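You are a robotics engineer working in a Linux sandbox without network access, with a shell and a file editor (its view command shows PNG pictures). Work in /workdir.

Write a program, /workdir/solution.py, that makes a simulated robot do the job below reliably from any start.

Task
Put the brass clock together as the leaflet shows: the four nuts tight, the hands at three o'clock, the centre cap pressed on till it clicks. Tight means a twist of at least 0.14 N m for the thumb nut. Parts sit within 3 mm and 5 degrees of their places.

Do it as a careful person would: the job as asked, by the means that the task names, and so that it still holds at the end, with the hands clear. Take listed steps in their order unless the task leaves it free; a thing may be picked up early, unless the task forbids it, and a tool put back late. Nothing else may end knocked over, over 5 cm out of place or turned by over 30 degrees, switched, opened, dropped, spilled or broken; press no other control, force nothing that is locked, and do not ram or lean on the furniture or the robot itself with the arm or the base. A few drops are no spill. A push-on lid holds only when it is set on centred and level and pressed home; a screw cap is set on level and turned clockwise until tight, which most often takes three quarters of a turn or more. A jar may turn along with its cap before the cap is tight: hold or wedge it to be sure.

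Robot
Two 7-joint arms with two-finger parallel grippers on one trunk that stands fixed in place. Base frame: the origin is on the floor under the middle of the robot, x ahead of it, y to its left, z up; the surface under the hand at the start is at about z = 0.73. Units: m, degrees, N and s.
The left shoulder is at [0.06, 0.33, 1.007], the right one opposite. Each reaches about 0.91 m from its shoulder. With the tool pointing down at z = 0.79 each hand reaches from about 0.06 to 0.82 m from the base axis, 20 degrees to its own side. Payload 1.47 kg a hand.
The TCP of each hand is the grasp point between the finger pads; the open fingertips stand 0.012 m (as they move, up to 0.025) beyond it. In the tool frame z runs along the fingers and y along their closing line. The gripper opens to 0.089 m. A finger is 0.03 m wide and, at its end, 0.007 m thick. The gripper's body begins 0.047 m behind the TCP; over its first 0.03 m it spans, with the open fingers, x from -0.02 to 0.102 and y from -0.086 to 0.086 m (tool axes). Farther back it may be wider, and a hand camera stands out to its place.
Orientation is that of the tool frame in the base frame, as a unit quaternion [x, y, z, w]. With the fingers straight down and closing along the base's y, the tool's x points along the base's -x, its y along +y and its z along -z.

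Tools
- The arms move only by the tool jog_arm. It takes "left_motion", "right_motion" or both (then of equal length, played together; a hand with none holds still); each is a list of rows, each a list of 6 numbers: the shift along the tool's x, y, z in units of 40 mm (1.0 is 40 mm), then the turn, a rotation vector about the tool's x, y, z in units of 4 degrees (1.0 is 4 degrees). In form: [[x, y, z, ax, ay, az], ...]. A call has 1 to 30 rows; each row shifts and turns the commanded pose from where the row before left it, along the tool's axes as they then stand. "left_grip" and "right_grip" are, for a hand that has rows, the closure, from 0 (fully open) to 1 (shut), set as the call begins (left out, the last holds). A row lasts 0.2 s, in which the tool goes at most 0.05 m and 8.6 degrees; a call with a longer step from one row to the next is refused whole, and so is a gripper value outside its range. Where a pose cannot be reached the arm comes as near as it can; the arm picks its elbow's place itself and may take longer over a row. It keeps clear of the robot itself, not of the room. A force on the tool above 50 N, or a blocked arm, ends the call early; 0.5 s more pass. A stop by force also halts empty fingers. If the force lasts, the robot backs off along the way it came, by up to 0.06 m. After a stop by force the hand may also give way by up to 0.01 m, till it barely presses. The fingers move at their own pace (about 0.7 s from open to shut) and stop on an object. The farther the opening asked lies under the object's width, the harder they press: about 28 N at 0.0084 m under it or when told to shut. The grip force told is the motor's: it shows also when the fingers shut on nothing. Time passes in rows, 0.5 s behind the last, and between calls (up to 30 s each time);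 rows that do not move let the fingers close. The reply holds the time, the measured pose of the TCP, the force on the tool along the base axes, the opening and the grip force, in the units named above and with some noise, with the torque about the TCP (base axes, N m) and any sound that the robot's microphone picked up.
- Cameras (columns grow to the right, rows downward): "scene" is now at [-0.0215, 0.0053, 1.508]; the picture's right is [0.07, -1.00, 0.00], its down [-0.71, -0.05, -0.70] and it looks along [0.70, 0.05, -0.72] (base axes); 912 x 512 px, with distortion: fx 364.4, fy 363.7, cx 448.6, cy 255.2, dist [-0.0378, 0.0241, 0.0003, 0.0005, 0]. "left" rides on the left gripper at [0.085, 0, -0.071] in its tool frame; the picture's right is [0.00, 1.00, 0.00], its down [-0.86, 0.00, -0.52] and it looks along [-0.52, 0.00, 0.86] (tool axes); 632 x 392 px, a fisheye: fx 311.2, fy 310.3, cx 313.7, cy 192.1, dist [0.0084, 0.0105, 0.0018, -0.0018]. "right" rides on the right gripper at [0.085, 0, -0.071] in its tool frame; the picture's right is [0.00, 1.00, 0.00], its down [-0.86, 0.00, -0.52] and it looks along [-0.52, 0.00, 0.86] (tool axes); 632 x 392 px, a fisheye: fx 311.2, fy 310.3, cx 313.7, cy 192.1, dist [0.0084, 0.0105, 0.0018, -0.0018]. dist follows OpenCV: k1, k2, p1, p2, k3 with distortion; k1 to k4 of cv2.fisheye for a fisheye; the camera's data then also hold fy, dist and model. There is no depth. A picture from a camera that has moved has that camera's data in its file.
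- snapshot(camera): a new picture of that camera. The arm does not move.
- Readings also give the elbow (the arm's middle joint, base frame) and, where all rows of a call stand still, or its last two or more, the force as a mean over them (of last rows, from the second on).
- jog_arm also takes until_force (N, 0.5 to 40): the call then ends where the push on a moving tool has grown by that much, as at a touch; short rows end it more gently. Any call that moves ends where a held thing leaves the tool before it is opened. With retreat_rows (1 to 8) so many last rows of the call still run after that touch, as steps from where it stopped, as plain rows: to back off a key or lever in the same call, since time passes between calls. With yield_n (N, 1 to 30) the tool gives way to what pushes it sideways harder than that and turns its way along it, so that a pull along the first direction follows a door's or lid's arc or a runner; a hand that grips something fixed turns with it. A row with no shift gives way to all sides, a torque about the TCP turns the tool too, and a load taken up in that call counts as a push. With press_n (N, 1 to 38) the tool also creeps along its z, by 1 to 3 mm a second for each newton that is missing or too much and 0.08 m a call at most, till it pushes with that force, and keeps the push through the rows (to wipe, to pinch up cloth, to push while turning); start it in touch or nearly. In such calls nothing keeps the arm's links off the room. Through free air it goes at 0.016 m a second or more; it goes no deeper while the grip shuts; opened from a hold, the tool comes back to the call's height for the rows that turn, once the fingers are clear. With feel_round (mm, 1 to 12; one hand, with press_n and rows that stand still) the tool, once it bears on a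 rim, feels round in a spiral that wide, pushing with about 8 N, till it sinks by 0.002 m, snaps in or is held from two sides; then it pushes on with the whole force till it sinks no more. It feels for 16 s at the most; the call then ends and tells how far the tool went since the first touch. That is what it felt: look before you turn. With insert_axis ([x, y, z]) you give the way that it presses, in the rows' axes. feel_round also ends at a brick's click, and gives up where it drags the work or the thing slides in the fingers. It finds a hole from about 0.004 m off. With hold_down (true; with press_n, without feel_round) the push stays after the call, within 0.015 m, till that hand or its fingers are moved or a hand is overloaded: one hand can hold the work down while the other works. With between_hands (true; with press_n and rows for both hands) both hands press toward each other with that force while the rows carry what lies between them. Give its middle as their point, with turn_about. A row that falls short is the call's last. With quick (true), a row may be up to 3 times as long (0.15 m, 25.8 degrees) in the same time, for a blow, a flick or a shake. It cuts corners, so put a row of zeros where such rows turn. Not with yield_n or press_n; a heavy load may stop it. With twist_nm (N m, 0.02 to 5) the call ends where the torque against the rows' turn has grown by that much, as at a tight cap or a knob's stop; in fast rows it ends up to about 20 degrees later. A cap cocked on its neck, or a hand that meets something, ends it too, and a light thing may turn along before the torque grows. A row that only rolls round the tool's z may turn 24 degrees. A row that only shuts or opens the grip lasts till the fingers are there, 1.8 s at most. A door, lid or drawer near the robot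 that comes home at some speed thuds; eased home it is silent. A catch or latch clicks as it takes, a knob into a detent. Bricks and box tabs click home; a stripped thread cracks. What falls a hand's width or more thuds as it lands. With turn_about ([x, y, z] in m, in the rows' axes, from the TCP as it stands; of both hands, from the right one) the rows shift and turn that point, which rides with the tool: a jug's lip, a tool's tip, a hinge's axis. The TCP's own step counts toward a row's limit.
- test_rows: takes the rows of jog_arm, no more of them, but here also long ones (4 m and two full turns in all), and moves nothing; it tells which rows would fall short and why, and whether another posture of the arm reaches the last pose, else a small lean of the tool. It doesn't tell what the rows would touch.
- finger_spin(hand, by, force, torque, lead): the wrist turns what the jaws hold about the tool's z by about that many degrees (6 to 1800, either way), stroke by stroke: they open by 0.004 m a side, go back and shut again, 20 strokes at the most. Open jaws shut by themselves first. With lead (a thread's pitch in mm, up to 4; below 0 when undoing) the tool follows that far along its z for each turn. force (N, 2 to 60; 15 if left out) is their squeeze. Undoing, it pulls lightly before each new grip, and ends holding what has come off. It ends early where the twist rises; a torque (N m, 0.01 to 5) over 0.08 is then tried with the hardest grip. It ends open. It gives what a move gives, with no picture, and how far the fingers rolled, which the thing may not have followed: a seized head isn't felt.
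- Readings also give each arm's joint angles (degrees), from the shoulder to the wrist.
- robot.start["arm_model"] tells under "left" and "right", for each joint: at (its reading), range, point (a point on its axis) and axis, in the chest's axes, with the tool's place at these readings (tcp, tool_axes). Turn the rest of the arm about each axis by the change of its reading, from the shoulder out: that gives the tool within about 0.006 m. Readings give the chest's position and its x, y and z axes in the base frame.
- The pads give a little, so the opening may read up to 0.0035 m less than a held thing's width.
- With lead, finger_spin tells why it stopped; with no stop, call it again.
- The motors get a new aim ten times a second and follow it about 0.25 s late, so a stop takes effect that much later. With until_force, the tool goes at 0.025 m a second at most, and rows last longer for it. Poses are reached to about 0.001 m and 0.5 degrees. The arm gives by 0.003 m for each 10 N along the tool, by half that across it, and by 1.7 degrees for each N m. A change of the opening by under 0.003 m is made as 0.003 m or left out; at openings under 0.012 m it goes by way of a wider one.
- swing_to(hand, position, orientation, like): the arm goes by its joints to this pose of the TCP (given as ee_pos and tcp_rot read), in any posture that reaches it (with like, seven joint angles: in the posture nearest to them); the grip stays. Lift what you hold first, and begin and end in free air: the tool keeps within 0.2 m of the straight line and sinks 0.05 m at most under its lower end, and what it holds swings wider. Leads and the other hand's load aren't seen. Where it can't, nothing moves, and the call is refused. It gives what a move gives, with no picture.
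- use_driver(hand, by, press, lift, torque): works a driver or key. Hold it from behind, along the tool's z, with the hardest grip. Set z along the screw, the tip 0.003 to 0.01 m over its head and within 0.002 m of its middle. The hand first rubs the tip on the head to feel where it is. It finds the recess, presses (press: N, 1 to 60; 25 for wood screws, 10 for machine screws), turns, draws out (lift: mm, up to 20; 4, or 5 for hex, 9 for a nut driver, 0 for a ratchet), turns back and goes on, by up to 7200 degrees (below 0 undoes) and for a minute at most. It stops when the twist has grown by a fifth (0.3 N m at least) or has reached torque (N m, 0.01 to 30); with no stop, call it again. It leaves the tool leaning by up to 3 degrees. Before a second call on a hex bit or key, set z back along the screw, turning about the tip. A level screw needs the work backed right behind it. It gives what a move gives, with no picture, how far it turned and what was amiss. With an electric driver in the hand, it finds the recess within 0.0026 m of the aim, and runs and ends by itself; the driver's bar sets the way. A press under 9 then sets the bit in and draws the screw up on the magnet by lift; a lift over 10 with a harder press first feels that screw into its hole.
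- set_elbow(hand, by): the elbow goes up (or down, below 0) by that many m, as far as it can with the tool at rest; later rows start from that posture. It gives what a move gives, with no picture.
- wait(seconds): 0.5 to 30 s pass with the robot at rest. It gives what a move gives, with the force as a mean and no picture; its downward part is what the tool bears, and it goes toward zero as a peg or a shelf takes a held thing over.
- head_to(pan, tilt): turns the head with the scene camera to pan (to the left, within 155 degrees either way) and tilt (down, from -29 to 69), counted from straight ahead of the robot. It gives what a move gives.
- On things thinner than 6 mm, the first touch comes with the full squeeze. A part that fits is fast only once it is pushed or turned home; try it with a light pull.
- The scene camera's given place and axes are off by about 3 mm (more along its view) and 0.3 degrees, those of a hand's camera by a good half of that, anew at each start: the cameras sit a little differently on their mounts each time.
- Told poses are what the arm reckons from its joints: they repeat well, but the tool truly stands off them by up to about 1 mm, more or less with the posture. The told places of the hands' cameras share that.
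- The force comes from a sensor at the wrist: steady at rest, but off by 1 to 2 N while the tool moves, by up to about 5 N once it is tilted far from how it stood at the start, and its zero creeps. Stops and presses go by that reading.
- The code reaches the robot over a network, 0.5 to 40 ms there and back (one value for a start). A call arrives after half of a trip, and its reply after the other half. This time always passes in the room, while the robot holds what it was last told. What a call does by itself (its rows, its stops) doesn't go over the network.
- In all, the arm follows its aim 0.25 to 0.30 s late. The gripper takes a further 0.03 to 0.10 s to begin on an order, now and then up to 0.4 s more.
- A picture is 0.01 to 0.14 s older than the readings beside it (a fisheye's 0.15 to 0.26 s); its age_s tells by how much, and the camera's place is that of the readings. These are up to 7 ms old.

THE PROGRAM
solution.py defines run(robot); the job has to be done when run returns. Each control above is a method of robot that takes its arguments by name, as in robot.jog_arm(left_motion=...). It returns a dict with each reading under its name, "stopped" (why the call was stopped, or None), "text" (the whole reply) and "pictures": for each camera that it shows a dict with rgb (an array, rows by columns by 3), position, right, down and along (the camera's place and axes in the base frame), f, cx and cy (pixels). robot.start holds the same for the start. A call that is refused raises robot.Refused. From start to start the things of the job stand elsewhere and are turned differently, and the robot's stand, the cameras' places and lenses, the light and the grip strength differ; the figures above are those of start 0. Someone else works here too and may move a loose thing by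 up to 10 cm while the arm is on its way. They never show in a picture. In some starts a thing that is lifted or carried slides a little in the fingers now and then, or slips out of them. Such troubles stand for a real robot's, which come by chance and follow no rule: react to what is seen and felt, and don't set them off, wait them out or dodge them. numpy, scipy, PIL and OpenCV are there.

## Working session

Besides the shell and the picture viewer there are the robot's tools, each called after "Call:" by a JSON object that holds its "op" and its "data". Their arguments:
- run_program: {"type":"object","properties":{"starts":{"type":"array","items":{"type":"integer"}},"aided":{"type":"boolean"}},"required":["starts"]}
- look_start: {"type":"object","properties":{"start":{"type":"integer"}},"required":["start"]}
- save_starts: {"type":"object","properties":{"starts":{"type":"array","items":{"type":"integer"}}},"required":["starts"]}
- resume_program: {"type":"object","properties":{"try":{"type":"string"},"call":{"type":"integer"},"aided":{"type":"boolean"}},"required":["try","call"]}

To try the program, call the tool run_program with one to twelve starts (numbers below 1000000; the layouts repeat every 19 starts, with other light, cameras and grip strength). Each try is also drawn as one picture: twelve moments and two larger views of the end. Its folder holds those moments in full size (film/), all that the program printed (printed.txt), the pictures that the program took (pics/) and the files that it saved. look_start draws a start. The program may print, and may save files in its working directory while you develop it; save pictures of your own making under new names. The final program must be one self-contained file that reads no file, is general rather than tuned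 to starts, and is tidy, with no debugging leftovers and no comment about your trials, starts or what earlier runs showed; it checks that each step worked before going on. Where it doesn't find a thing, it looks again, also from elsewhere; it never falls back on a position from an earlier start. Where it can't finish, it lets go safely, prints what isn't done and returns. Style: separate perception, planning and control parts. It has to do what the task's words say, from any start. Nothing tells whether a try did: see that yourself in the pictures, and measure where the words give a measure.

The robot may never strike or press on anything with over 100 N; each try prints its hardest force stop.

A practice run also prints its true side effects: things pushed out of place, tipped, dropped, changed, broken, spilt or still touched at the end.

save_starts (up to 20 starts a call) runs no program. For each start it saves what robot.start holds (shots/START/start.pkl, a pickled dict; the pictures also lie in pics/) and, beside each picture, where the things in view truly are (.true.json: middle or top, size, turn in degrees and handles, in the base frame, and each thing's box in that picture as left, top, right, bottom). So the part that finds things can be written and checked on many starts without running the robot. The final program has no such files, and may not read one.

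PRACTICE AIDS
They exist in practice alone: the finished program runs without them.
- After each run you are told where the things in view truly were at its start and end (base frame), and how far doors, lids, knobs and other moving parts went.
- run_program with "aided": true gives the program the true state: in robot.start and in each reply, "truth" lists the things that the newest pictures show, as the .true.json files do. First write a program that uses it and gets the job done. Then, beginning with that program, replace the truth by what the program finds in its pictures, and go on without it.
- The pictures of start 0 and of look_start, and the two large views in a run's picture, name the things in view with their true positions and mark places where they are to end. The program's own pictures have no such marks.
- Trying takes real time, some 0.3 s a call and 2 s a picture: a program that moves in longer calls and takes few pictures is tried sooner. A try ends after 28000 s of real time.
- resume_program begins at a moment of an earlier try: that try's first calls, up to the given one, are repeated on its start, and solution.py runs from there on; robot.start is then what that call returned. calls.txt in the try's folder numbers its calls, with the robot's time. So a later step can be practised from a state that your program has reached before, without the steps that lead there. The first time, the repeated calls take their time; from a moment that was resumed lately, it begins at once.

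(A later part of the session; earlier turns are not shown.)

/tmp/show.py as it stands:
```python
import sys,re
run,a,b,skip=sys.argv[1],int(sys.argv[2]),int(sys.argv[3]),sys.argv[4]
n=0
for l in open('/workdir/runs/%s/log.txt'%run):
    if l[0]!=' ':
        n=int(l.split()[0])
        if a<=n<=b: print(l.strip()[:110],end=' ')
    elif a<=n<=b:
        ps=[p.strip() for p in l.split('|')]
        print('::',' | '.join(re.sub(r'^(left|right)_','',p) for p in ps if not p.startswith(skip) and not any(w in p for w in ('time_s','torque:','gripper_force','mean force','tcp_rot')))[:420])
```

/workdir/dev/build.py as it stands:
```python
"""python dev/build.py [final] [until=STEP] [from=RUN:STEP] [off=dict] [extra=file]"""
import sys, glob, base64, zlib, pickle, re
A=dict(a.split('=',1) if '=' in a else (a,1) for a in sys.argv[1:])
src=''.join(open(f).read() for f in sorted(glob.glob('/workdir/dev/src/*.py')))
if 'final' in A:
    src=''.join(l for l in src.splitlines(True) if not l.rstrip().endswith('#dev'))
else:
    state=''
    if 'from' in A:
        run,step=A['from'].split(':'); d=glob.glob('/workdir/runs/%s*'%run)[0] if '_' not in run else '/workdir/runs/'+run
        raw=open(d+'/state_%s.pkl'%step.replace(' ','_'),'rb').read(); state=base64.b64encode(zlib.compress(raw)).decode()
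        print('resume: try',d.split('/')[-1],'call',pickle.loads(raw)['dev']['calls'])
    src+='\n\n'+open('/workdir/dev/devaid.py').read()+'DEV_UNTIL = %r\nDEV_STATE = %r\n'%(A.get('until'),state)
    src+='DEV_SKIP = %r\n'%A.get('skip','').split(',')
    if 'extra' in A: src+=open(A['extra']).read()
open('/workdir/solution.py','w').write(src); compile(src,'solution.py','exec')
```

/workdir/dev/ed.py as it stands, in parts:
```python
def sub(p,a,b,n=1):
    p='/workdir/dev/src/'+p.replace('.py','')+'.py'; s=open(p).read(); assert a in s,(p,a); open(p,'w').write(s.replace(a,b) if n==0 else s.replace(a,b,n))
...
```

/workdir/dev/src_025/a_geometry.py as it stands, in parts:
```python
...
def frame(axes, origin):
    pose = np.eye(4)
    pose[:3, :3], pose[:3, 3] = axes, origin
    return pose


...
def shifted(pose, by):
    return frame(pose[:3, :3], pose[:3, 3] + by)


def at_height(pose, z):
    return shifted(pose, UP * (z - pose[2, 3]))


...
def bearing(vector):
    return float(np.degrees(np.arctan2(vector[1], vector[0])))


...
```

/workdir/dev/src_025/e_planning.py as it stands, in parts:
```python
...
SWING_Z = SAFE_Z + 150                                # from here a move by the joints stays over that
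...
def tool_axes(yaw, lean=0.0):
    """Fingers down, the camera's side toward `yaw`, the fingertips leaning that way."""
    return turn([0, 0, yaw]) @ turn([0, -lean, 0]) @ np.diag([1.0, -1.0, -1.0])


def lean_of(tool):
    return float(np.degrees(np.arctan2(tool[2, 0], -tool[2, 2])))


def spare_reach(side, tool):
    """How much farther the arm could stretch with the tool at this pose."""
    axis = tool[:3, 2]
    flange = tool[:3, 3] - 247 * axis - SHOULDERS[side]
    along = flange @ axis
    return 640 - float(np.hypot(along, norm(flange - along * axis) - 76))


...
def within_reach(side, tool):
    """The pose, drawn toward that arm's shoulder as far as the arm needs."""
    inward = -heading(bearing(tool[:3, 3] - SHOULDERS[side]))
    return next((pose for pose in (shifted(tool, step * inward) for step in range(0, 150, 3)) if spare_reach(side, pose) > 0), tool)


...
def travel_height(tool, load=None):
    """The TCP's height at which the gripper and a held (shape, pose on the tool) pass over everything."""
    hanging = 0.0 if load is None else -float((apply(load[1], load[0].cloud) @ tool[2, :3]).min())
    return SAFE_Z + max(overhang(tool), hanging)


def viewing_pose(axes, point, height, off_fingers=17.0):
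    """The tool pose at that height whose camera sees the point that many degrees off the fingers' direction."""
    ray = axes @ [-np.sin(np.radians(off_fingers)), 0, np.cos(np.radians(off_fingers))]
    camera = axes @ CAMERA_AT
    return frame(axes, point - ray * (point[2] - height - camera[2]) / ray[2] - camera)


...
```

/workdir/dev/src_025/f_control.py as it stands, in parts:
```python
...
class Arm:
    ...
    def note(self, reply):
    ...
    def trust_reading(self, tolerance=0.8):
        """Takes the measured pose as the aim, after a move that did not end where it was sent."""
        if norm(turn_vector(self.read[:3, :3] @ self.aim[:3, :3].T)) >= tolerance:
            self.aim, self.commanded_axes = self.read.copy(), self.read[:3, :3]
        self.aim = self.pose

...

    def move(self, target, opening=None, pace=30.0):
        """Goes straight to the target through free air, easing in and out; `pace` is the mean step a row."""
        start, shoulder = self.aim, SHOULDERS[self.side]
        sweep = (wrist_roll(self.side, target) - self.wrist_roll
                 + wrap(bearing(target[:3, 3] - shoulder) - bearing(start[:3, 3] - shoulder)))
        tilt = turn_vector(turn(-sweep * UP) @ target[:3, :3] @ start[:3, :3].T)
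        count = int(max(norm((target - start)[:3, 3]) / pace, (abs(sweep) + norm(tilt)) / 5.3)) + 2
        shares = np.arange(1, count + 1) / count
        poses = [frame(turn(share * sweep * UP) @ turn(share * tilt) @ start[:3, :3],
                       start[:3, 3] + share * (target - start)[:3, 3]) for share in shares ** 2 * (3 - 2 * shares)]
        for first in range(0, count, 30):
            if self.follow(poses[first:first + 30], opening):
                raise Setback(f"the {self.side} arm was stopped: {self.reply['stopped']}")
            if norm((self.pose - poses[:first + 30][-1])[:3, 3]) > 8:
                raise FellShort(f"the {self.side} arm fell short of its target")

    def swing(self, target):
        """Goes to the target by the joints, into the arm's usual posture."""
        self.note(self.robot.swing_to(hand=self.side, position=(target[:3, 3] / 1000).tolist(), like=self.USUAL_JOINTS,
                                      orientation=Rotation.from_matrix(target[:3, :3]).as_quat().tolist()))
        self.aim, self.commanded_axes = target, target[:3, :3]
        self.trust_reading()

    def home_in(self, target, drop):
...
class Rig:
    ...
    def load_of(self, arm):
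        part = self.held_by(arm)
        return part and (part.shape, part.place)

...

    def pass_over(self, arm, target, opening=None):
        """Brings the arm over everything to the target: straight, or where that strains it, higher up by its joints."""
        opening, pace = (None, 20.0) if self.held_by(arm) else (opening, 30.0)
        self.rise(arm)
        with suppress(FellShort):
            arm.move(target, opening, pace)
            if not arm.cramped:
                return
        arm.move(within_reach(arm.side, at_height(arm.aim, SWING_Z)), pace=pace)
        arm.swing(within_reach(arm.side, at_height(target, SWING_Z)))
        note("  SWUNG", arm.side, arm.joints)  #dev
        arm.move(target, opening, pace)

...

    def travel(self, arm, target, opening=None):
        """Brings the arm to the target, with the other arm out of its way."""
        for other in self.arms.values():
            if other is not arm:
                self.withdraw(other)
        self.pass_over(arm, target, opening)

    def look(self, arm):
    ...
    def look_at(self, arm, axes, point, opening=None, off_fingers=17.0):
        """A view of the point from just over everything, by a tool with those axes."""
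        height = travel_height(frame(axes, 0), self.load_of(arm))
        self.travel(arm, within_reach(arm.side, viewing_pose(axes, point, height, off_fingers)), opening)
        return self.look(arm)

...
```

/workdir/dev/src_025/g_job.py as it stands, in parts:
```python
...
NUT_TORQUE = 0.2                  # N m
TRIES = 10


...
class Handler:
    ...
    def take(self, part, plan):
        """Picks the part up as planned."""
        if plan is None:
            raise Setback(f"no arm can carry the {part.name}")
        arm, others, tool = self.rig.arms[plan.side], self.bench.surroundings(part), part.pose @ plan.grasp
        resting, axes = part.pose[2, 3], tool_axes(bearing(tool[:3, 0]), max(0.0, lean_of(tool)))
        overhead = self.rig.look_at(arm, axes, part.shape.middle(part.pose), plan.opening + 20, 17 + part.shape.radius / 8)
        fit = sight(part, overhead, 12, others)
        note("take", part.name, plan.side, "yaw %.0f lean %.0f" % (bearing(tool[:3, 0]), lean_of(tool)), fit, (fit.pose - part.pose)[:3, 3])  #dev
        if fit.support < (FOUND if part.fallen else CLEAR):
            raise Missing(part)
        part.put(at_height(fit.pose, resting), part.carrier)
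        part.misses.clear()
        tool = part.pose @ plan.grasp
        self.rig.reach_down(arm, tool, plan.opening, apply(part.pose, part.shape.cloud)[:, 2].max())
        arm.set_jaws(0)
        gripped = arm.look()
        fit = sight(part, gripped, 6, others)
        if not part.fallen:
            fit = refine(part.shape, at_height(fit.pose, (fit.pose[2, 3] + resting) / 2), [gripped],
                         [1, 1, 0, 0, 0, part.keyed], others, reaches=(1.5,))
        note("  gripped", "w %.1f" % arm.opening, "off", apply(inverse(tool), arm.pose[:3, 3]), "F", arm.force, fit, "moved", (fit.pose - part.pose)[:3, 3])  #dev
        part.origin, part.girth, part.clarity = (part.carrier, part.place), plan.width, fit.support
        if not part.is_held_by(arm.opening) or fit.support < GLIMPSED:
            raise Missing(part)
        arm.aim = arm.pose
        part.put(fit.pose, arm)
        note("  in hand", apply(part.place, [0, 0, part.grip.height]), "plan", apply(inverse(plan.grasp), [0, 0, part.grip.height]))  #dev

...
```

Call:
{"op": "resume_program", "data": {"try": "025_start29", "call": 499}}

```text
start 29: the program ran to its end; ended at 1106 s after 11 calls; force stops 0; side effects: none; picture: runs/026_start29/film.png
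truly, at the start (base frame, m): clock back plate middle [0.735, 0.058, 0.783], turned -106.0 degrees; spring barrel middle [0.831, 0.396, 0.767], turned -122.0 degrees; escape wheel middle [0.704, 0.369, 0.767], turned -122.0 degrees; clock anchor middle [0.751, 0.443, 0.767], turned -122.0 degrees; large clock wheel middle [0.781, 0.315, 0.767], turned -122.0 degrees; medium clock wheel middle [0.735, 0.243, 0.767], turned -122.0 degrees; hour wheel middle [0.662, 0.301, 0.752], turned -122.0 degrees; clock pillar middle [0.653, -0.142, 0.767], turned -94.0 degrees; clock pillar middle [0.651, -0.187, 0.767], turned -94.0 degrees; clock pillar middle [0.648, -0.232, 0.767], turned -94.0 degrees; clock pillar middle [0.645, -0.277, 0.767], turned -94.0 degrees; hour hand middle [0.622, -0.325, 0.748], turned -94.0 degrees; minute hand middle [0.626, -0.366, 0.748], turned -94.0 degrees; clock front plate middle [0.789, -0.124, 0.752], turned -92.0 degrees; clock dial middle [0.762, -0.296, 0.739], turned -77.0 degrees; thumb nut middle [0.595, -0.139, 0.75], turned -94.0 degrees
truly, at the end (base frame, m): clock back plate middle [0.624, 0.003, 0.783], turned -87.0 degrees; spring barrel middle [0.831, 0.396, 0.767], turned -122.0 degrees; escape wheel middle [0.713, 0.362, 0.767], turned -104.0 degrees; clock anchor middle [0.657, 0.024, 0.769], turned -102.0 degrees; large clock wheel middle [0.781, 0.316, 0.767], turned -122.0 degrees; medium clock wheel middle [0.735, 0.244, 0.767], turned -122.0 degrees; hour wheel middle [0.662, 0.302, 0.752], turned -122.0 degrees; clock pillar middle [0.653, -0.142, 0.767], turned -94.0 degrees; clock pillar middle [0.651, -0.187, 0.767], turned -94.0 degrees; clock pillar middle [0.648, -0.232, 0.767], turned -94.0 degrees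; clock pillar middle [0.645, -0.277, 0.767], turned -94.0 degrees; hour hand middle [0.622, -0.325, 0.748], turned -94.0 degrees; minute hand middle [0.626, -0.366, 0.748], turned -94.0 degrees; clock front plate middle [0.789, -0.124, 0.752], turned -92.0 degrees; clock dial middle [0.762, -0.296, 0.739], turned -77.0 degrees; thumb nut middle [0.595, -0.139, 0.75], turned -94.0 degrees
start [-166.2, -38.3, 130.2, 68.4, 26.2, 91.5, -15.7] [0.6232, 0.5036, 1.0023] [0.2721, 0.319, 1.216] 1096.7 None
swing [-156.4, -62.6, 87.4, 64.9, 61.7, 108.9, -30.1] [0.623, 0.5035, 1.0021] [0.3179, 0.2741, 1.144] 1098.4 None
swing [-156.4, -62.6, 87.4, 64.9, 61.6, 108.9, -30.0] [0.6232, 0.5032, 1.0021] [0.3179, 0.2741, 1.144] 1099.2 None
swing [-156.3, -61.1, 89.7, 65.0, 59.5, 107.6, -29.4] [0.6234, 0.503, 1.0021] [0.3159, 0.2749, 1.1489] 1100.0 None
swing [-156.3, -59.9, 91.5, 65.2, 57.8, 106.6, -28.9] [0.6232, 0.5031, 1.0019] [0.3139, 0.2759, 1.153] 1100.7 None
swing [-156.3, -59.9, 91.4, 65.2, 57.8, 106.6, -28.9] [0.6233, 0.5032, 1.0021] [0.3139, 0.2759, 1.153] 1101.5 None
swing [-156.3, -58.6, 93.3, 65.3, 56.1, 105.6, -28.3] [0.6233, 0.5031, 1.002] [0.3121, 0.2769, 1.1569] 1102.2 None
swing [-156.4, -57.4, 95.0, 65.5, 54.4, 104.6, -27.8] [0.6232, 0.5035, 1.0023] [0.3091, 0.2782, 1.161] 1103.0 None
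swing [-156.3, -62.3, 87.8, 65.0, 61.2, 108.6, -29.9] [0.6231, 0.5033, 1.002] [0.3179, 0.2741, 1.1449] 1103.9 None
elbow [-168.4, -36.8, 134.7, 68.6, 23.2, 90.5, -14.0] [0.6234, 0.5032, 1.0016] [0.268, 0.325, 1.22] 1105.4 None
['chest axes: [[1.0, 0.0, 0.0], [0.0, 1.0, 0.0], [0.0, 0.0, 1.0]]', 'head pan, tilt: [3.8, 46.8]']
elbow [-172.0, -34.8, 141.3, 68.9, 19.2, 89.4, -11.9] [0.6234, 0.5035, 1.0018] [0.2631, 0.3348, 1.2241] 1106.3 None
['chest axes: [[1.0, 0.0, 0.0], [0.0, 1.0, 0.0], [0.0, 0.0, 1.0]]', 'head pan, tilt: [3.8, 46.8]']
```

```bash
cd /workdir && python /tmp/show.py 025_start29 1 2 zzz | cut -c1-700; cat > solution.py <<'EOF'
import numpy as np
def run(robot):
    r = robot.wait(seconds=0.5)
    side = "left" if abs(r["left_joint angles"][0]) > 110 else "right"
    usual = np.array([0, 0, 0, 100, 0, 45, 0.])
    pos, rot = r[side + "_ee_pos"], r[side + "_tcp_rot"]
    def show(tag, r): print(tag, r[side + "_joint angles"], r[side + "_ee_pos"], r[side + "_elbow"], r["time_s"], r["stopped"])
    show("start", r)
    home = [0.5, 0.36 if side == "left" else -0.36, 1.0]
    def swing(p, q, like):
        try:
            r = robot.swing_to(hand=side, position=p, orientation=q, **({} if like is None else {"like": list(like)})); show("swing", r); return r
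        except robot.Refused as e:
            print("refused", e)
    r2 = swing(home, [1, 0, 0, 0], usual)
    if r2 is None:
        r = swing(home, [1, 0, 0, 0], r[side + "_joint angles"])
        r2 = swing(home, [1, 0, 0, 0], usual)
    swing(pos, rot, usual)
EOF
```

```text
1 swing_to {'hand': 'left', 'position': [0.5, 0.36, 0.96], 'like': [0, 0, 0, 100, 0, 45, 0], 'orientation': [1 :: ee_pos: [0.4997, 0.3604, 0.96] | force: [0.1, -0.1, 0.0] | grip_width: 0.0888 | joint angles: [4.2, -4.8, -8.0, 123.5, -0.7, 61.5, -3.1] | ee_pos: [0.5988, -0.2756, 0.9846] | force: [0.2, -0.4, -0.1] | grip_width: 0.0888 | joint angles: [-55.2, 40.8, 82.8, 95.1, -40.9, 81.4, -147.3]
2 swing_to {'hand': 'right', 'position': [0.5, -0.36, 0.96], 'like': [0, 0, 0, 100, 0, 45, 0], 'orientation':  :: ee_pos: [0.4998, 0.36, 0.96] | force: [0.0, -0.1, 0.1] | grip_width: 0.0888 | joint angles: [4.2, -4.8, -7.9, 123.4, -0.7, 61.5, -3.2] | ee_pos: [0.4998, -0.3602, 0.9601] | force: [-0.3, -0.1, -0.1] | grip_width: 0.0888 | joint angles: [-6.8, -4.9, 2.8, 123.6, 0.2, 61.3, -3.9]
```

Call:
{"op": "resume_program", "data": {"try": "025_start29", "call": 499}}

```text
start 29: the program ran to its end; ended at 1102 s after 3 calls; force stops 0; side effects: none; picture: runs/027_start29/film.png
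truly, at the start (base frame, m): clock back plate middle [0.735, 0.058, 0.783], turned -106.0 degrees; spring barrel middle [0.831, 0.396, 0.767], turned -122.0 degrees; escape wheel middle [0.704, 0.369, 0.767], turned -122.0 degrees; clock anchor middle [0.751, 0.443, 0.767], turned -122.0 degrees; large clock wheel middle [0.781, 0.315, 0.767], turned -122.0 degrees; medium clock wheel middle [0.735, 0.243, 0.767], turned -122.0 degrees; hour wheel middle [0.662, 0.301, 0.752], turned -122.0 degrees; clock pillar middle [0.653, -0.142, 0.767], turned -94.0 degrees; clock pillar middle [0.651, -0.187, 0.767], turned -94.0 degrees; clock pillar middle [0.648, -0.232, 0.767], turned -94.0 degrees; clock pillar middle [0.645, -0.277, 0.767], turned -94.0 degrees; hour hand middle [0.622, -0.325, 0.748], turned -94.0 degrees; minute hand middle [0.626, -0.366, 0.748], turned -94.0 degrees; clock front plate middle [0.789, -0.124, 0.752], turned -92.0 degrees; clock dial middle [0.762, -0.296, 0.739], turned -77.0 degrees; thumb nut middle [0.595, -0.139, 0.75], turned -94.0 degrees
truly, at the end (base frame, m): clock back plate middle [0.624, 0.003, 0.783], turned -87.0 degrees; spring barrel middle [0.831, 0.396, 0.767], turned -122.0 degrees; escape wheel middle [0.713, 0.362, 0.767], turned -104.0 degrees; clock anchor middle [0.657, 0.024, 0.769], turned -102.0 degrees; large clock wheel middle [0.781, 0.316, 0.767], turned -122.0 degrees; medium clock wheel middle [0.735, 0.244, 0.767], turned -122.0 degrees; hour wheel middle [0.662, 0.302, 0.752], turned -122.0 degrees; clock pillar middle [0.653, -0.142, 0.767], turned -94.0 degrees; clock pillar middle [0.651, -0.187, 0.767], turned -94.0 degrees; clock pillar middle [0.648, -0.232, 0.767], turned -94.0 degrees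; clock pillar middle [0.645, -0.277, 0.767], turned -94.0 degrees; hour hand middle [0.622, -0.325, 0.748], turned -94.0 degrees; minute hand middle [0.626, -0.366, 0.748], turned -94.0 degrees; clock front plate middle [0.789, -0.124, 0.752], turned -92.0 degrees; clock dial middle [0.762, -0.296, 0.739], turned -77.0 degrees; thumb nut middle [0.595, -0.139, 0.75], turned -94.0 degrees
start [-166.2, -38.3, 130.2, 68.4, 26.2, 91.5, -15.7] [0.6232, 0.5036, 1.0023] [0.2721, 0.319, 1.216] 1096.7 None
swing [-3.8, -6.7, -0.1, 118.9, 0.2, 67.6, -3.9] [0.4999, 0.3594, 0.9996] [0.0779, 0.3308, 1.3039] 1100.6 None
swing [-15.7, 29.9, -1.6, 69.4, 0.1, 87.2, -1.5] [0.6237, 0.5035, 1.0025] [0.2441, 0.3829, 1.2351] 1102.3 None
```

```bash
cd /workdir && python /tmp/show.py 025_start29 203 214 right | cut -c1-520; sed -n 28,58p runs/025_start29/notes.txt | cut -c1-260
```

```text
203 jog_arm {'right_motion': 9, 'right_grip': 0.0} :: ee_pos: [0.5, 0.36, 0.9602] | force: [0.1, -0.3, -0.3] | grip_width: 0.0888 | joint angles: [-3.6, -5.0, -0.4, 123.8, 0.2, 61.1, -4.0]
204 wait {'seconds': 0.5} :: ee_pos: [0.5, 0.36, 0.9602] | force: [0.0, -0.3, -0.3] | grip_width: 0.0888 | joint angles: [-3.6, -5.0, -0.4, 123.8, 0.2, 61.1, -4.0]
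205 snapshot {'camera': 'right'} :: taken
206 jog_arm {'right_motion': 9} :: ee_pos: [0.5001, 0.36, 0.9602] | force: [-0.1, -0.1, -0.1] | grip_width: 0.0888 | joint angles: [-3.6, -5.0, -0.4, 123.8, 0.2, 61.0, -4.0]
207 swing_to {'hand': 'right', 'position': [0.5, -0.36, 0.96], 'like': [0, 0, 0, 100, 0, 45, 0], 'orientation' :: ee_pos: [0.5001, 0.3599, 0.9602] | force: [-0.1, -0.1, -0.1] | grip_width: 0.0888 | joint angles: [-3.6, -5.0, -0.4, 123.8, 0.2, 61.1, -4.0]
208 jog_arm {'left_motion': 9, 'left_grip': 0.0} :: ee_pos: [0.622, 0.445, 0.9097] | force: [1.0, 0.0, 0.4] | grip_width: 0.0888 | joint angles: [-14.6, 10.1, 9.1, 127.5, 77.2, 2.9, -82.2]
209 wait {'seconds': 0.5} :: ee_pos: [0.6218, 0.4457, 0.9099] | force: [0.3, 0.0, 0.2] | grip_width: 0.0888 | joint angles: [-14.5, 10.0, 8.8, 127.6, 76.6, 3.0, -81.7]
210 snapshot {'camera': 'left'} :: taken
211 jog_arm {'left_motion': 21, 'left_grip': 0.0} :: ee_pos: [0.8068, 0.4417, 0.8898] | force: [0.0, -0.3, -0.3] | grip_width: 0.0888 | joint angles: [-11.0, 68.8, -4.3, 25.3, 16.0, 77.1, -55.0] | left hand out of reach, approached as far as the arm can: row 13 (row 13: the arm is stretched; short by 0.008 m and 2.0 degrees)
212 jog_arm {'left_motion': 5} :: ee_pos: [0.7641, 0.4344, 1.0005] | force: [0.0, -0.2, -0.2] | grip_width: 0.0888 | joint angles: [-10.0, 47.3, -4.9, 45.7, 15.7, 78.4, -55.4]
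214 wait {'seconds': 0.5} :: ee_pos: [0.7642, 0.4344, 1.0004] | force: [0.0, -0.2, -0.3] | grip_width: 0.0888 | joint angles: [-10.0, 47.3, -5.0, 45.7, 15.7, 78.4, -55.4]
c100 v15 DROP anchor [0.60 -2.58 0.00] [([615.0, 548.0, 743.0], 120)]
c100 v15 SETBACK dropped for the test
c101 v15 LOST anchor (750.34 446.19 851.77 yaw -121.68 tilt 0.9)
c120 v20 find anchor (745.30 497.30 730.00 yaw -91.30) s0.18 n176 (793.13 409.32 744.00 yaw -24.76) s0.27 n173 (752.08 445.49 744.00 yaw 0.00) s0.00 n0 was (752.08 445.49 744.00 yaw -122.37)
c129 v23   examined anchor (822.26 450.06 761.45 yaw -6.92 tilt 108.9) s0.27 n493 middle [810.97 432.08 754.17] heading -122
c132 v24 take anchor left yaw -46 lean 15 (751.77 445.46 744.00 yaw -122.37) s0.03 n176 [-0.31 -0.04 0.00]
c132 v24 SETBACK the anchor is not where it was
c150 v28 find anchor (745.51 497.13 730.00 yaw -91.57) s0.17 n176 (786.24 388.11 744.00 yaw 13.29) s0.27 n157 (752.08 445.49 744.00 yaw 0.00) s0.00 n0 was (752.08 445.49 744.00 yaw -122.37)
c159 v31   examined anchor (820.54 432.64 743.20 yaw -70.06 tilt 6.6) s0.25 n422 middle [818.25 431.45 765.50] heading -152
c162 v32 take anchor left yaw -46 lean 15 (752.05 445.34 744.00 yaw -122.37) s0.02 n176 [-0.03 -0.15 -0.00]
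c162 v32 SETBACK the anchor is not where it was
c180 v36 find anchor (938.60 -140.84 730.00 yaw -156.09) s0.43 n175 (788.01 386.74 744.00 yaw 105.47) s0.25 n173 (599.59 -348.51 744.00 yaw 9.76) s0.43 n175 was (752.08 445.49 744.00 yaw -122.37)
c189 v39   examined anchor (810.91 432.66 774.26 yaw -143.42 tilt 129.1) s0.27 n303 middle [801.60 417.94 760.09] heading -122
c192 v40 take anchor left yaw -46 lean 15 (750.65 443.91 744.00 yaw -122.37) s0.06 n175 [-1.43 -1.58 -0.00]
c192 v40 SETBACK the anchor is not where it was
c210 v44 find anchor (612.44 557.50 730.00 yaw -112.86) s0.43 n164 (792.39 409.32 744.00 yaw -23.34) s0.30 n174 (611.42 -130.59 744.00 yaw -161.34) s0.31 n170 was (752.08 445.49 744.00 yaw -122.37)
c213 v44 SETBACK it found no way there; nothing moved
c218 v45 take anchor left yaw -46 lean 15 (750.86 443.15 744.00 yaw -122.36) s0.07 n175 [-1.22 -2.34 -0.00]
c218 v45 SETBACK the anchor is not where it was
c236 v49 find anchor (942.46 -146.73 730.00 yaw 113.27) s0.51 n95 (791.41 399.58 744.00 yaw -3.97) s0.28 n174 (593.92 -346.99 744.00 yaw 11.57) s0.38 n169 was (752.08 445.49 744.00 yaw -122.37)
c245 v52   examined anchor (604.99 563.64 756.15 yaw -57.85 tilt 120.2) s0.64 n472 middle [615.43 547.29 744.87] heading -57
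c254 v55   examined anchor (605.24 563.37 755.84 yaw -57.51 tilt 119.0) s0.67 n497 middle [616.04 546.97 744.96] heading -57
c257 v56 take anchor left yaw -57 lean -15 (604.89 563.43 755.85 yaw -57.97 tilt 119.0) s0.65 n172 [-0.35 0.06 0.01]
c265 v57   gripped w 9.9 off [-1.30 0.06 0.18] F [-0.40 -0.20 -0.20] (604.89 563.17 755.90 yaw -57.44 tilt 119.0) s0.85 n39 moved [-0.00 -0.26 0.06]
c265 v57   in hand [-0.20 -0.20 23.81] plan [-1.78 0.00 24.10]
c265 v57 park (599.68 494.05 737.87 yaw -89.64 tilt 38.7)
c270 v57   set down [0.73 -0.73 0.20] [-0.40 -0.30 0.50] lean 65 (599.68 494.05 737.87 yaw -89.64 tilt 38.7)
c273 v57 SETBACK the anchor is not where it was
c291 v61 find anchor (599.76 487.30 730.00 yaw -100.60) s0.49 n176 (679.79 391.72 744.00 yaw -151.80) s0.42 n174 (599.68 494.05 744.00 yaw 0.00) s0.00 n0 was (599.68 494.05 737.87 yaw -89.64 tilt 38.7)
c300 v63   SWUNG left [27.90 -30.80 -44.90 145.50 -45.80 27.70 33.10]
c303 v64   examined anchor (600.20 493.32 732.32 yaw -91.52 tilt 27.3) s0.71 n509 middle [600.01 483.02 752.27] heading -91
```

```bash
cd /workdir && cat dev/src/d_perception.py
```

```text
# =============================================================================
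# Perception
# =============================================================================

BENCH_MIDDLE, BENCH_RADIUS = np.array([700.0, 20.0]), 560.0


def told_pose(picture):
    axes = Rotation.from_matrix(np.c_[picture["right"], picture["down"], picture["along"]]).as_matrix()
    return frame(axes, 1000 * np.array(picture["position"]))


class View:
    """A hand camera's picture.  `mount` is the camera's told pose on the tool; `fix` corrects it."""

    def __init__(self, picture, tool, mount, fix, opening):
        self.tool, self.told, self.fix, self.opening = tool, tool @ mount, fix, opening
        self.rgb, self.load = picture["rgb"], None
        self.focal = np.array([picture["f"], picture["fy"]])
        self.middle = np.array([picture["cx"], picture["cy"]])
        self.distortion = np.r_[np.array(picture["dist"])[::-1], 1.0]
        self.boxes = gripper_boxes(opening)[:12]
        self.smooth = cv2.GaussianBlur(self.rgb.astype(np.float32), (0, 0), 0.6)
        self.smooth *= 110 / max(np.percentile(self.smooth[::4, ::4].mean(2), 75), 20)
        red, green, blue = cv2.split(np.log(self.smooth + 12))
        self.cues = cv2.merge([(red + green + blue) / 3, 1.5 * (red - green), red - blue])

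    @property
    def pose(self):
        return self.told @ self.fix

    @property
    def eye(self):
        return self.pose[:3, 3]

    def shadeless(self):
        """The view with its gleams and shadows toned down."""
        view, colours = copy(self), self.smooth + 12
        view.smooth = colours * (122 / colours.mean(2, keepdims=True)) ** 0.6
        view.cues, view.load = self.cues * np.float32([0.4, 1, 1]), None
        return view

    def project(self, points):
        local = apply(inverse(self.pose), points)
        off_axis = np.maximum(norm(local[..., :2]), 1e-9)
        angle = np.arctan2(off_axis, local[..., 2])
        scale = angle * np.polyval(self.distortion, angle ** 2) / off_axis
        return local[..., :2] * scale[..., None] * self.focal + self.middle

    def shows(self, points, margin=0.8):
        """Which points lie in the picture and not behind the hand's own fingers."""
        pixels = self.project(points)
        inside = np.all((pixels > 5) & (pixels < np.array(self.rgb.shape[1::-1]) - 6), axis=-1)
        inside &= norm(pixels - self.middle) < 325
        eye = apply(inverse(self.tool), self.eye)
        span = apply(inverse(self.tool), points) - eye
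        span = np.where(np.abs(span) < 1e-6, 1e-6, span)
        for low, high in self.boxes:
            first, second = (low - margin - eye) / span, (high + margin - eye) / span
            enter, leave = np.minimum(first, second).max(-1), np.maximum(first, second).min(-1)
            inside &= (enter > leave) | (enter > 1)
        return inside


def sample(image, pixels):
    pixels = pixels.astype(np.float32)
    return cv2.remap(image, pixels[..., 0], pixels[..., 1], cv2.INTER_CUBIC, borderMode=cv2.BORDER_REPLICATE)


def visible_edges(view, shape, pose, others=()):
    """The shape's edges that the view shows, past the fingers and the other (shape, pose) pairs."""
    edges = shape.edges(apply(inverse(pose), view.eye)).placed(pose)
    edges = edges.only(view.shows(edges.points))
    if view.load is not None and view.load[0] is not shape:
        others = [*others, (view.load[0], view.tool @ view.load[1])]
    for other, other_pose in others:
        back = inverse(other_pose)
        edges = edges.only(~other.hides(apply(back, edges.points), apply(back, view.eye), 1.2))
    return edges


@dataclass
class Matches:
    """For each model point: its edge's normal in the picture and how far along it a real edge lies."""
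    pixels: np.ndarray
    normal: np.ndarray
    offset: np.ndarray
    strength: np.ndarray
    found: np.ndarray


def match_edges(view, edges, reach):
    pixels = view.project(edges.points)
    along = view.project(edges.points + 0.1 * edges.along) - pixels
    along /= np.maximum(norm(along), 1e-9)[:, None]
    normal = np.c_[along[:, 1], -along[:, 0]]
    if not len(pixels):
        return Matches(pixels, normal, np.zeros(0), np.zeros(0), np.zeros(0, bool))
    steps = np.arange(-reach - 2, reach + 2.01, 0.25)
    line = pixels[:, None] + steps[:, None] * normal[:, None]
    profile = sum(sample(view.smooth, line + side * along[:, None]) for side in (-0.9, 0, 0.9)) / 3
    change = norm(profile[:, 9:-3] - profile[:, 3:-9])
    gold = profile[..., 0] + profile[..., 1] - profile[..., 2]
    ridge = 2 * gold[:, 6:-6] - gold[:, :-12] - gold[:, 12:]
    response, steps = np.where(edges.kind[:, None] == STEP, change, edges.kind[:, None] * ridge), steps[6:-6]
    before, peak, after = response[:, :-2], response[:, 1:-1], response[:, 2:]
    nearness = np.exp(-0.5 * (steps[1:-1] / (0.7 * reach)) ** 2)
    merit = np.where((peak >= before) & (peak > after), np.sqrt(np.maximum(peak, 0)) * nearness, 0)
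    pick = np.arange(len(pixels)), merit.argmax(1)
    bend = np.minimum(before[pick] - 2 * peak[pick] + after[pick], -1e-6)
    offset = steps[1:-1][pick[1]] + 0.125 * np.clip((before[pick] - after[pick]) / bend, -1, 1)
    return Matches(pixels, normal, offset, peak[pick], (merit[pick] > 0) & (peak[pick] > 7))


@dataclass
class Fit:
    """A pose, the share of the model's visible edges that the pictures bear out, and their number."""
    pose: np.ndarray
    support: float
    count: int


def support_of(shape, pose, views, others=()):
    matches = [match_edges(view, visible_edges(view, shape, pose, others), 2.0) for view in views]
    good = np.concatenate([m.found & (np.abs(m.offset) < 0.9) for m in matches])
    return Fit(pose, float(good.sum() / max(len(good), 25)), len(good))


def edge_weights(matches, reach):
    return (matches.found * np.clip(matches.strength / 30, 0.2, 1)
            / (1 + (matches.offset / (0.6 * reach - 0.4)) ** 2) ** 2)


def refine(shape, pose, views, freedom, others=(), about=None, reaches=(4, 2.5, 1.5)):
    """Fits the shape's edges to the views.

    `freedom` tells how far (three shifts, three turns, in the frame `about`)
    the true pose is likely to lie from the given one.
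    """
    prior = squared_up(pose)
    about = prior if about is None else squared_up(about)
    step, stiffness = np.zeros(6), np.diag(1 / np.maximum(freedom, 1e-3) ** 2)
    for reach in reaches:
        pose, seen = nudged(prior, step, about), []
        probes = [nudged(prior, step + probe, about) for probe in 0.01 * np.eye(6)]
        for view in views:
            own = visible_edges(view, shape, pose, others).placed(inverse(pose))
            pixels = view.project(apply(pose, own.points))
            seen.append((view, own, np.stack([view.project(apply(probe, own.points)) - pixels for probe in probes], 1) / 0.01))
        for _ in range(5):
            normal_matrix, pull = stiffness.copy(), -stiffness @ step
            for view, own, motion in seen:
                matches = match_edges(view, own.placed(nudged(prior, step, about)), reach)
                slopes, weights = np.sum(motion * matches.normal[:, None], 2), edge_weights(matches, reach) / 0.7 ** 2
                normal_matrix += slopes.T @ (weights[:, None] * slopes)
                pull += slopes.T @ (weights * matches.offset)
            change = np.linalg.solve(normal_matrix, pull)
            step = step + change
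            if np.abs(change).max() < 0.015 * reach:
                break
    return support_of(shape, nudged(prior, step, about), views, others)


def direction_map(views, centre, z, ticks):
    """The pictures' edges as they would lie on a level plane: doubled direction, strength up to 1."""
    points = np.stack(np.meshgrid(centre[0] + ticks, centre[1] + ticks, [z], indexing="ij"), -1)[:, :, 0]
    cell = ticks[1] - ticks[0]
    total, weights = np.zeros(points.shape[:2], np.complex64), np.full(points.shape[:2], 1e-9, np.float32)
    for view in views:
        distance = norm(points[::4, ::4] - view.eye)
        weight = view.shows(points[::4, ::4], 2.0) * (200 / distance) ** 4
        if not weight.any():
            continue
        blur = max(0.5, 0.5 * cell * view.focal[0] / distance.min())
        cues = sample(cv2.GaussianBlur(view.cues, (0, 0), blur), view.project(points))
        cues = cv2.GaussianBlur(cues, (0, 0), 0.7)
        slope = np.gradient(cues, axis=0) + 1j * np.gradient(cues, axis=1)
        direction = (slope * slope).sum(2)
        weight = cv2.resize(weight.astype(np.float32), total.shape)
        total += weight * direction / (np.abs(direction) + 0.035 ** 2)
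        weights += weight
    return total / weights


def search(shape, stances, views, centre, span, cell, allowed=None, layer=1.0):
    """Slides the shape over the pictures in each of the stances, which are poses about `centre`.

    Gives the best pose for each, with its score from 0 to 1; the highest first.
    """
    eye = min((view.eye for view in views), key=lambda eye: norm(eye - centre))
    radius = int(max(norm(apply(stance, shape.cloud)[:, :2]).max() for stance in stances) / cell) + 3
    half = int(span / cell) + 1
    size = cv2.getOptimalDFTSize(2 * (radius + half) + 1)
    ticks = (np.arange(size) - radius - half) * cell
    shifts = np.stack(np.meshgrid(*[ticks[radius:radius + 2 * half + 1]] * 2, [0.0], indexing="ij"), -1)[:, :, 0]
    barred = norm(shifts) > span + cell
    if allowed is not None:
        barred |= ~allowed(centre + shifts)
    if barred.all():
        return [(upright(*centre), -1.0)]
    spectra, found = {}, []
    for pose in (shifted(stance, centre) for stance in stances):
        edges = shape.edges(apply(inverse(pose), eye)).placed(pose)
        edges = edges.only((np.abs(edges.along[:, 2]) < 0.97) & (edges.kind == STEP))
        cells = np.round((edges.points[:, :2] - centre[:2]) / cell).astype(int) + radius
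        wanted = np.exp(2j * np.angle(np.cross(edges.along, eye - edges.points) @ [1, 1j, 0]))
        levels, total = layer * np.round(edges.points[:, 2] / layer), 0
        for level in np.unique(levels):
            if level not in spectra:
                spectra[level] = fft.fft2(direction_map(views, centre, level, ticks))
            stencil = np.zeros((size, size), np.complex64)
            np.add.at(stencil, tuple(cells[levels == level].T), wanted[levels == level])
            total = total + spectra[level] * np.conj(fft.fft2(stencil))
        scores = np.where(barred, -1, fft.ifft2(total).real[:2 * half + 1, :2 * half + 1] / len(levels))
        peak = np.unravel_index(scores.argmax(), scores.shape)
        found.append((shifted(pose, shifts[peak]), float(scores[peak])))
    return sorted(found, key=lambda entry: -entry[1])


def calibrate(views, thing):
    """The correction of the camera's told pose that makes several views of one level thing agree."""
    def unpack(values):
        return frame(turn(values[3:6]), values[:3]), upright(*values[6:8], thing.pose[2, 3], values[8])

    def errors(values):
        fix, pose = unpack(values)
        misses = [values[:3] / 2.0, values[3:6] / 0.2]
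        for view, own, matches in seen:
            view.fix = fix
            moved = np.sum((view.project(apply(pose, own)) - matches.pixels) * matches.normal, 1)
            misses.append((moved - matches.offset) * np.sqrt(edge_weights(matches, reach)) / 0.7)
        return np.concatenate(misses)

    poses = [refine(thing.shape, sight(thing, view, 15).pose, [view], [3, 3, 3, 0.3, 0.3, 1]).pose for view in views]
    values = np.r_[np.zeros(6), poses[0][:2, 3], yaw_of(poses[0])]
    for reach in (2, 2, 1.5, 1.5):
        seen = []
        for view, pose in zip(views, poses):
            edges = visible_edges(view, thing.shape, pose)
            seen.append((view, apply(inverse(pose), edges.points), match_edges(view, edges, reach)))
        values = least_squares(errors, values, max_nfev=6).x
        fix, pose = unpack(values)
        poses = [pose] * len(views)
        for view in views:
            view.fix = fix
    return fix, [support_of(thing.shape, pose, [view]) for view in views]


def read_dial(view, pose):
    """The dial's pose, turned till its numerals lie on the dark strokes in the picture."""
    light = view.cues[..., 0]
    darkness = np.clip(cv2.morphologyEx(light, cv2.MORPH_BLACKHAT, np.ones((5, 5))), 0, 0.5)
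    strokes = DIAL.edges(1e4 * UP)
    poses = [pose @ upright(0, 0, 0, yaw) for yaw in np.arange(0, 360, 0.75)]
    points = np.array([apply(turned, strokes.points[strokes.kind == DARK_LINE]) for turned in poses])
    seen = view.shows(points)
    return poses[np.argmax((sample(darkness, view.project(points)) * seen).sum(1) / (seen.sum(1) + 1))]


def level_freedom(thing, height=0.7):
    return np.array([4, 4, height, 0, 0, 4 * thing.keyed])


def sight(thing, view, span, others=()):
    """Looks in one close view for a thing near where it is thought to be."""
    expected = thing.pose
    if thing.fallen:
        return refine(thing.shape.lying, expected, [view.shadeless()], [2, 2, 0.2, 0.2, 0.2, 3], others,
                      upright(*thing.shape.middle(expected)), (3, 2, 1.5))
    unmoved = refine(thing.shape, expected, [view], level_freedom(thing, 0.3), others)
    cell = max(0.5, span / 60, thing.shape.radius / 90)
    yaws = [yaw_of(expected)]
    if thing.keyed and thing.shape is not DIAL:
        step = np.degrees(1.5 * cell / thing.shape.radius)
        yaws = yaws + np.arange(-1, 1.001, 1 / np.ceil(min(span, 60) / step)) * min(span, 60)
    pose, _ = search(thing.shape, [upright(0, 0, 0, yaw) for yaw in yaws], [view], expected[:3, 3], span, cell)[0]
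    if thing.shape is DIAL:
        pose = read_dial(view, refine(DIAL, pose, [view], [4, 4, 0.3, 0, 0, 0], others).pose)
    moved = refine(thing.shape, pose, [view], level_freedom(thing, 0.3), others)
    return moved if moved.support > unmoved.support + 0.05 else unmoved


def sight_turn(part, view, others):
    """Measures the turn of a part that sits on its pin."""
    fits = [refine(part.shape, part.pose @ upright(0, 0, 0, yaw), [view], [0.4, 0.4, 0.4, 0, 0, 4], others, reaches=(3, 1.5))
            for yaw in sorted(range(-48, 49, 4), key=abs)]
    return max(fits, key=lambda fit: round(fit.support, 1))


def sight_in_jaws(part, view):
    """The pose of a held part, which may have slid down, swung between the pads or turned on its own axis."""
    def fit_from(aside, sunk, swing, twist=0):
        start = nudged(expected @ upright(0, 0, 0, twist), [aside, 0, -sunk, 0, swing, 0], pads)
        return refine(part.shape, start, [view], [1.5 if wide else 0.3, 0.3, 2, 0.5, 3, part.keyed], about=pads, reaches=(3, 1.5))

    def change_of(fit):
        return inverse(pads) @ fit.pose @ inverse(expected) @ pads

    def merit(fit):
        change = change_of(fit)
        return fit.support - abs(change[0, 3]) / 40 - abs(change[2, 3]) / 200 - norm(turn_vector(change) / [150, 150, 500])

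    pads, expected = upright(*apply(view.tool, [0, 0, 18]), bearing(view.tool[:3, 0])), view.tool @ part.place
    wide = part.shape.radius > 52
    fits = [fit_from(0, 0, 0)]
    if fits[0].support < 0.85 * part.clarity:
        fits += [fit_from(*start) for start in product((0, -4, 4) if wide else (0,), range(-3, 16, 3), (0, -8, 8))]
        if part.handle is not None:
            fits += [fit_from(0, sunk, 0, twist) for sunk in (0, 3) for twist in range(-40, 41, 5)]
    best, unmoved = max(fits, key=merit), support_of(part.shape, expected, [view])
    change = change_of(best)
    note("  hold", "%.2f" % best.support, "unmoved %.2f ref %.2f" % (unmoved.support, part.clarity), best.count, change[:3, 3], turn_vector(change))  #dev
    slid = norm(change[:3, 3]) > 1.3 or norm(turn_vector(change)) * min(part.shape.radius + part.shape.top, 90) > 120
    return best if slid and best.support > unmoved.support + 0.1 else unmoved


def sight_on_seat(part, view, others):
    """Measures how a part sits that has been set on its pin: its height above all."""
    fits = [refine(part.shape, shifted(part.pose, rise * UP), [view], [0.3, 0.3, 3, 0, 0, 4 * part.keyed], others)
            for rise in (0, *part.gates)]
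    return max(fits, key=lambda fit: fit.support + 0.1 * (fit is fits[0]))


def locate(thing, riders, views, centre, span, allowed):
    """Looks for a loose thing, at any turn, on the level of `centre` and within `span` of it."""
    cell = 3.0 if thing.shape.radius > 52 else 1.0
    by_outline = thing.keyed and thing.shape is not DIAL
    yaws = np.arange(-180, 180, np.degrees(1.7 * cell / thing.shape.radius)) if by_outline else [0.0]
    pose, score = search(thing.shape, [upright(0, 0, 0, yaw) for yaw in yaws], views, centre, span, cell, allowed)[0]
    if score <= 0:
        return Fit(pose, 0.0, 0)
    cloud = apply(pose, thing.shape.cloud)
    view = max(views, key=lambda view: view.shows(cloud).mean() / norm(view.eye - pose[:3, 3]))
    if thing.shape is DIAL:
        pose = read_dial(view, refine(DIAL, pose, [view], [4, 4, 0.3, 0, 0, 0]).pose)
    best, best_merit = None, -1.0
    for yaw in (0, 90, 180, 270) if by_outline else (0,):
        turned = pose @ upright(0, 0, 0, yaw)
        others = [(rider.shape, turned @ rider.place) for rider in riders]
        fit = refine(thing.shape, turned, [view], level_freedom(thing, 0.3), others, reaches=(6, 3, 2))
        loads = [refine(rider.shape, fit.pose @ rider.place, [view], [1.5, 1.5, 0, 0, 0, 0], reaches=(2.5,)).support
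                 for rider in riders]
        merit = fit.support + sum(loads) / max(len(loads), 1)
        if merit > best_merit:
            best, best_merit = fit, merit
    return best


def refine_fallen(part, pose, views, others, reaches=(3, 2, 1.5)):
    about = pose @ upright(0, 0, part.shape.top / 2)
    return refine(part.shape.lying, pose, views, [3, 3, 3, 8, 8, 15 * part.keyed], others, about, reaches)


def locate_fallen(part, views, centre, span, allowed, others):
    """Looks for a part that lies at any tilt on the level of `centre`, within `span` of it.  Gives the likely fits."""
    tilts = part.shape.stable_tilts() if part.keyed else [turn([0, tilt, 0]) for tilt in range(0, 181, 15)]
    stances = [part.shape.resting(turn(yaw * UP) @ tilt) for tilt in tilts for yaw in range(0, 360, 10)]
    kinds, fits = Counter(), []
    for pose, score in search(part.shape.lying, stances, views, centre, span, 1.5, allowed, 3.0):
        kind = (*np.round(part.shape.middle(pose)[:2] / 25), round(tilt_of(pose) / 15))
        kinds[kind] += 1
        if kinds[kind] <= 2 and len(fits) < 30 and score > 0:
            fits.append(refine_fallen(part, pose, views, others, (5, 3, 2, 1.5)))
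    return [fit for fit in fits if tilt_of(fit.pose) < 160 or part.shape.top < part.shape.radius + 5]


def likeliest_fallen(bench, part, fits, views, others):
    """The best of the fits, once the first few have been tried again from round about."""
    def merit(fit):
        off_level = max(0.0, abs(bench.depth_of(part.shape, fit.pose) - 0.5) - 1.5)
        return fit.support * min(1.0, 2 * fit.count / most) - off_level / 30 + 0.03 * (tilt_of(fit.pose) < 8)

    most = max(1, *(fit.count for fit in fits))
    starts = [shifted(fit.pose, 2.5 * heading(angle)) for fit in sorted(fits, key=merit)[-3:] for angle in range(0, 360, 60)]
    return max(fits + [refine_fallen(part, start, views, others) for start in starts], key=merit)


class TableTop:
    """The table as the views show it, by its tint."""
    CELL = 4.0

    def __init__(self, views):
        ticks = np.arange(-BENCH_RADIUS, BENCH_RADIUS, self.CELL)
        points = np.stack(np.meshgrid(BENCH_MIDDLE[0] + ticks, BENCH_MIDDLE[1] + ticks, [TABLE_Z], indexing="ij"), -1)[:, :, 0]
        middle = norm((points[..., :2] - BENCH_MIDDLE) / [170, 500]) < 1
        bare = np.zeros(middle.shape, np.uint8)
        for view in views:
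            seen = view.shows(points, 3.0)
            redness = sample(cv2.GaussianBlur(view.cues[..., 1], (0, 0), 1.5), view.project(points))
            green, wood = np.percentile(redness[seen & middle], [25, 85])
            bare |= seen & (redness < green + 0.28 * (wood - green))
        bare = cv2.morphologyEx(bare, cv2.MORPH_OPEN, np.ones((3, 3)))
        outline = max(cv2.findContours(bare, cv2.RETR_EXTERNAL, cv2.CHAIN_APPROX_SIMPLE)[0], key=cv2.contourArea)
        top = cv2.fillConvexPoly(np.zeros_like(bare), cv2.convexHull(outline), 1)
        self.maps = [cv2.distanceTransform(np.pad(area, 1), cv2.DIST_L2, 5)[1:-1, 1:-1] * self.CELL
                     for area in (top, top & bare, top & ~bare)]

    def look_up(self, which, points):
        cells = np.round((points[..., :2] - BENCH_MIDDLE + BENCH_RADIUS) / self.CELL).astype(int)
        cells = np.clip(cells, 0, len(self.maps[which]) - 1)
        return self.maps[which][cells[..., 0], cells[..., 1]]

    def from_edge(self, points):
        """How far the points lie inside the table's edge."""
        return self.look_up(0, points)

    def room(self, points):
        """How far round the points the table is bare."""
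        return self.look_up(1, points)

    def cover(self, points):
        """How far round the points the table is covered."""
        return self.look_up(2, points)


def free_places(table, sought, taken, tray=None):
    """A test for the points, on the table or on a tray, where the thing sought may stand clear of the points taken."""
    covered = cKDTree(np.concatenate([np.zeros((1, 2)), *taken]))

    def allowed(points):
        if tray is None:
            free = (table.from_edge(points) > 4) & (table.cover(points) >= sought.core)
        else:
            free = tray.shape.solids[0].figure(apply(inverse(tray.pose), points)) < 0
        free[free] = covered.query(points[free][:, :2], distance_upper_bound=8)[0] > 7
        return free
    return allowed
```

```bash
cd /workdir && cat > /tmp/e.py <<'EOF'
exec(open('/workdir/dev/ed.py').read())
sub('e_planning.py', '''    return next((pose for pose in (shifted(tool, step * inward) for step in range(0, 150, 3)) if spare_reach(side, pose) > 0), tool)
''', '''    poses = (shifted(tool, step * inward) for step in range(0, 300, 3))
    return next((pose for pose in poses if spare_reach(side, pose) > 0), tool)
''')
sub('f_control.py', '''    def move(self, target, opening=None, pace=30.0):''', '''    def move(self, target, opening=None, pace=30.0, slack=8.0):''')
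sub('f_control.py', '''[-1])[:3, 3]) > 8:''', '''[-1])[:3, 3]) > slack:''')
sub('f_control.py', '''        """Goes to the target by the joints, into the arm's usual posture."""
        self.note(self.robot.swing_to(hand=self.side, position=(target[:3, 3] / 1000).tolist(), like=self.USUAL_JOINTS,
                                      orientation=Rotation.from_matrix(target[:3, :3]).as_quat().tolist()))
        self.aim, self.commanded_axes = target, target[:3, :3]
        self.trust_reading()
''', '''        """Goes to the target by the joints, into the arm's usual posture; stays where it is if there is no such way."""
        with suppress(self.robot.Refused):
            self.note(self.robot.swing_to(hand=self.side, position=(target[:3, 3] / 1000).tolist(), like=self.USUAL_JOINTS,
                                          orientation=Rotation.from_matrix(target[:3, :3]).as_quat().tolist()))
            self.aim, self.commanded_axes = target, target[:3, :3]
            self.trust_reading()
''')
sub('f_control.py', '''        arm.move(within_reach(arm.side, at_height(arm.aim, SWING_Z)), pace=pace)
        arm.swing(within_reach(arm.side, at_height(target, SWING_Z)))
        note("  SWUNG", arm.side, arm.joints)  #dev
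''', '''        arm.move(within_reach(arm.side, at_height(arm.aim, SWING_Z)), pace=pace, slack=40.0)
        for pose in (self.RESTING[arm.side], target):
            arm.swing(within_reach(arm.side, at_height(pose, SWING_Z)))
            note("  SWUNG", arm.side, arm.joints, arm.pose)  #dev
''')
sub('f_control.py', '''        """A view of the point from just over everything, by a tool with those axes."""
        height = travel_height(frame(axes, 0), self.load_of(arm))
        self.travel(arm, within_reach(arm.side, viewing_pose(axes, point, height, off_fingers)), opening)
''', '''        """A view of the point from just over everything, by a tool with those axes, as nearly as the arm gets there."""
        height = travel_height(frame(axes, 0), self.load_of(arm))
        self.travel(arm, within_reach(arm.side, viewing_pose(axes, point, height, off_fingers)), opening, slack=60.0)
''')
sub('f_control.py', '''    def pass_over(self, arm, target, opening=None):''', '''    def pass_over(self, arm, target, opening=None, slack=8.0):''')
sub('f_control.py', '''  #dev
        arm.move(target, opening, pace)

''', '''  #dev
        arm.move(target, opening, pace, slack)

''')
sub('f_control.py', '''    def travel(self, arm, target, opening=None):''', '''    def travel(self, arm, target, opening=None, slack=8.0):''')
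sub('f_control.py', '''        self.pass_over(arm, target, opening)
''', '''        self.pass_over(arm, target, opening, slack)
''')
sub('g_job.py', '''tool_axes(bearing(tool[:3, 0]), max(0.0, lean_of(tool)))''', '''tool_axes(bearing(tool[:3, 0]), np.clip(lean_of(tool), 0, 40))''')
sub('g_job.py', '''TRIES = 10
''', '''TRIES = 14
''')
EOF
python /tmp/e.py && grep -n "get_ready" -A3 dev/src/f_control.py; python dev/build.py final; cat dev/lint.py; python dev/lint.py; wc solution.py
```

```text
214:    def get_ready(self):
215-        for arm in self.arms.values():
216-            arm.swing(self.RESTING[arm.side])
217-
"""undefined globals / attributes, unused names in solution.py"""
import ast,builtins,dis,re,sys
src=open('/workdir/solution.py').read(); ns={}; code=compile(src,'s','exec'); exec(code,ns)
def walk(c):
    yield c
    for k in c.co_consts:
        if hasattr(k,'co_code'): yield from walk(k)
for c in walk(code):
    for i in dis.get_instructions(c):
        if i.opname=='LOAD_GLOBAL' and i.argval not in ns and not hasattr(builtins,i.argval): print('undefined',i.argval,'in',c.co_name)
t=ast.parse(src); import numpy as np, cv2, scipy.spatial, scipy.fft
defined={n.name for n in ast.walk(t) if isinstance(n,(ast.FunctionDef,ast.ClassDef))}|{n.attr for n in ast.walk(t) if isinstance(n,ast.Attribute) and isinstance(n.ctx,ast.Store)}|{n.id for n in ast.walk(t) if isinstance(n,ast.Name) and isinstance(n.ctx,ast.Store)}
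known=set().union(*map(dir,(np,np.ndarray,np.linalg,cv2,list,dict,str,set,re,scipy.fft,scipy.spatial.cKDTree,ns['Rotation'],np.add)))
print('unknown attrs',sorted({n.attr for n in ast.walk(t) if isinstance(n,ast.Attribute)}-defined-known))
used={n.attr for n in ast.walk(t) if isinstance(n,ast.Attribute) and isinstance(n.ctx,ast.Load)}|{n.id for n in ast.walk(t) if isinstance(n,ast.Name) and isinstance(n.ctx,ast.Load)}
imports={a.asname or a.name for n in ast.walk(t) if isinstance(n,(ast.Import,ast.ImportFrom)) for a in n.names}
print('unused',sorted((defined|imports)-used))
print('lines',src.count('\n'),'long',sum(len(l)>125 for l in src.split('\n')))
unknown attrs ['Refused', 'finger_spin', 'jog_arm', 'snapshot', 'swing_to', 'wait']
unused ['_', 'run']
lines 2125 long 16
  2125  12201 104223 solution.py
```

```bash
cd /workdir && python dev/build.py && cp -r dev/src dev/src_028
```

```text
(no output)
```

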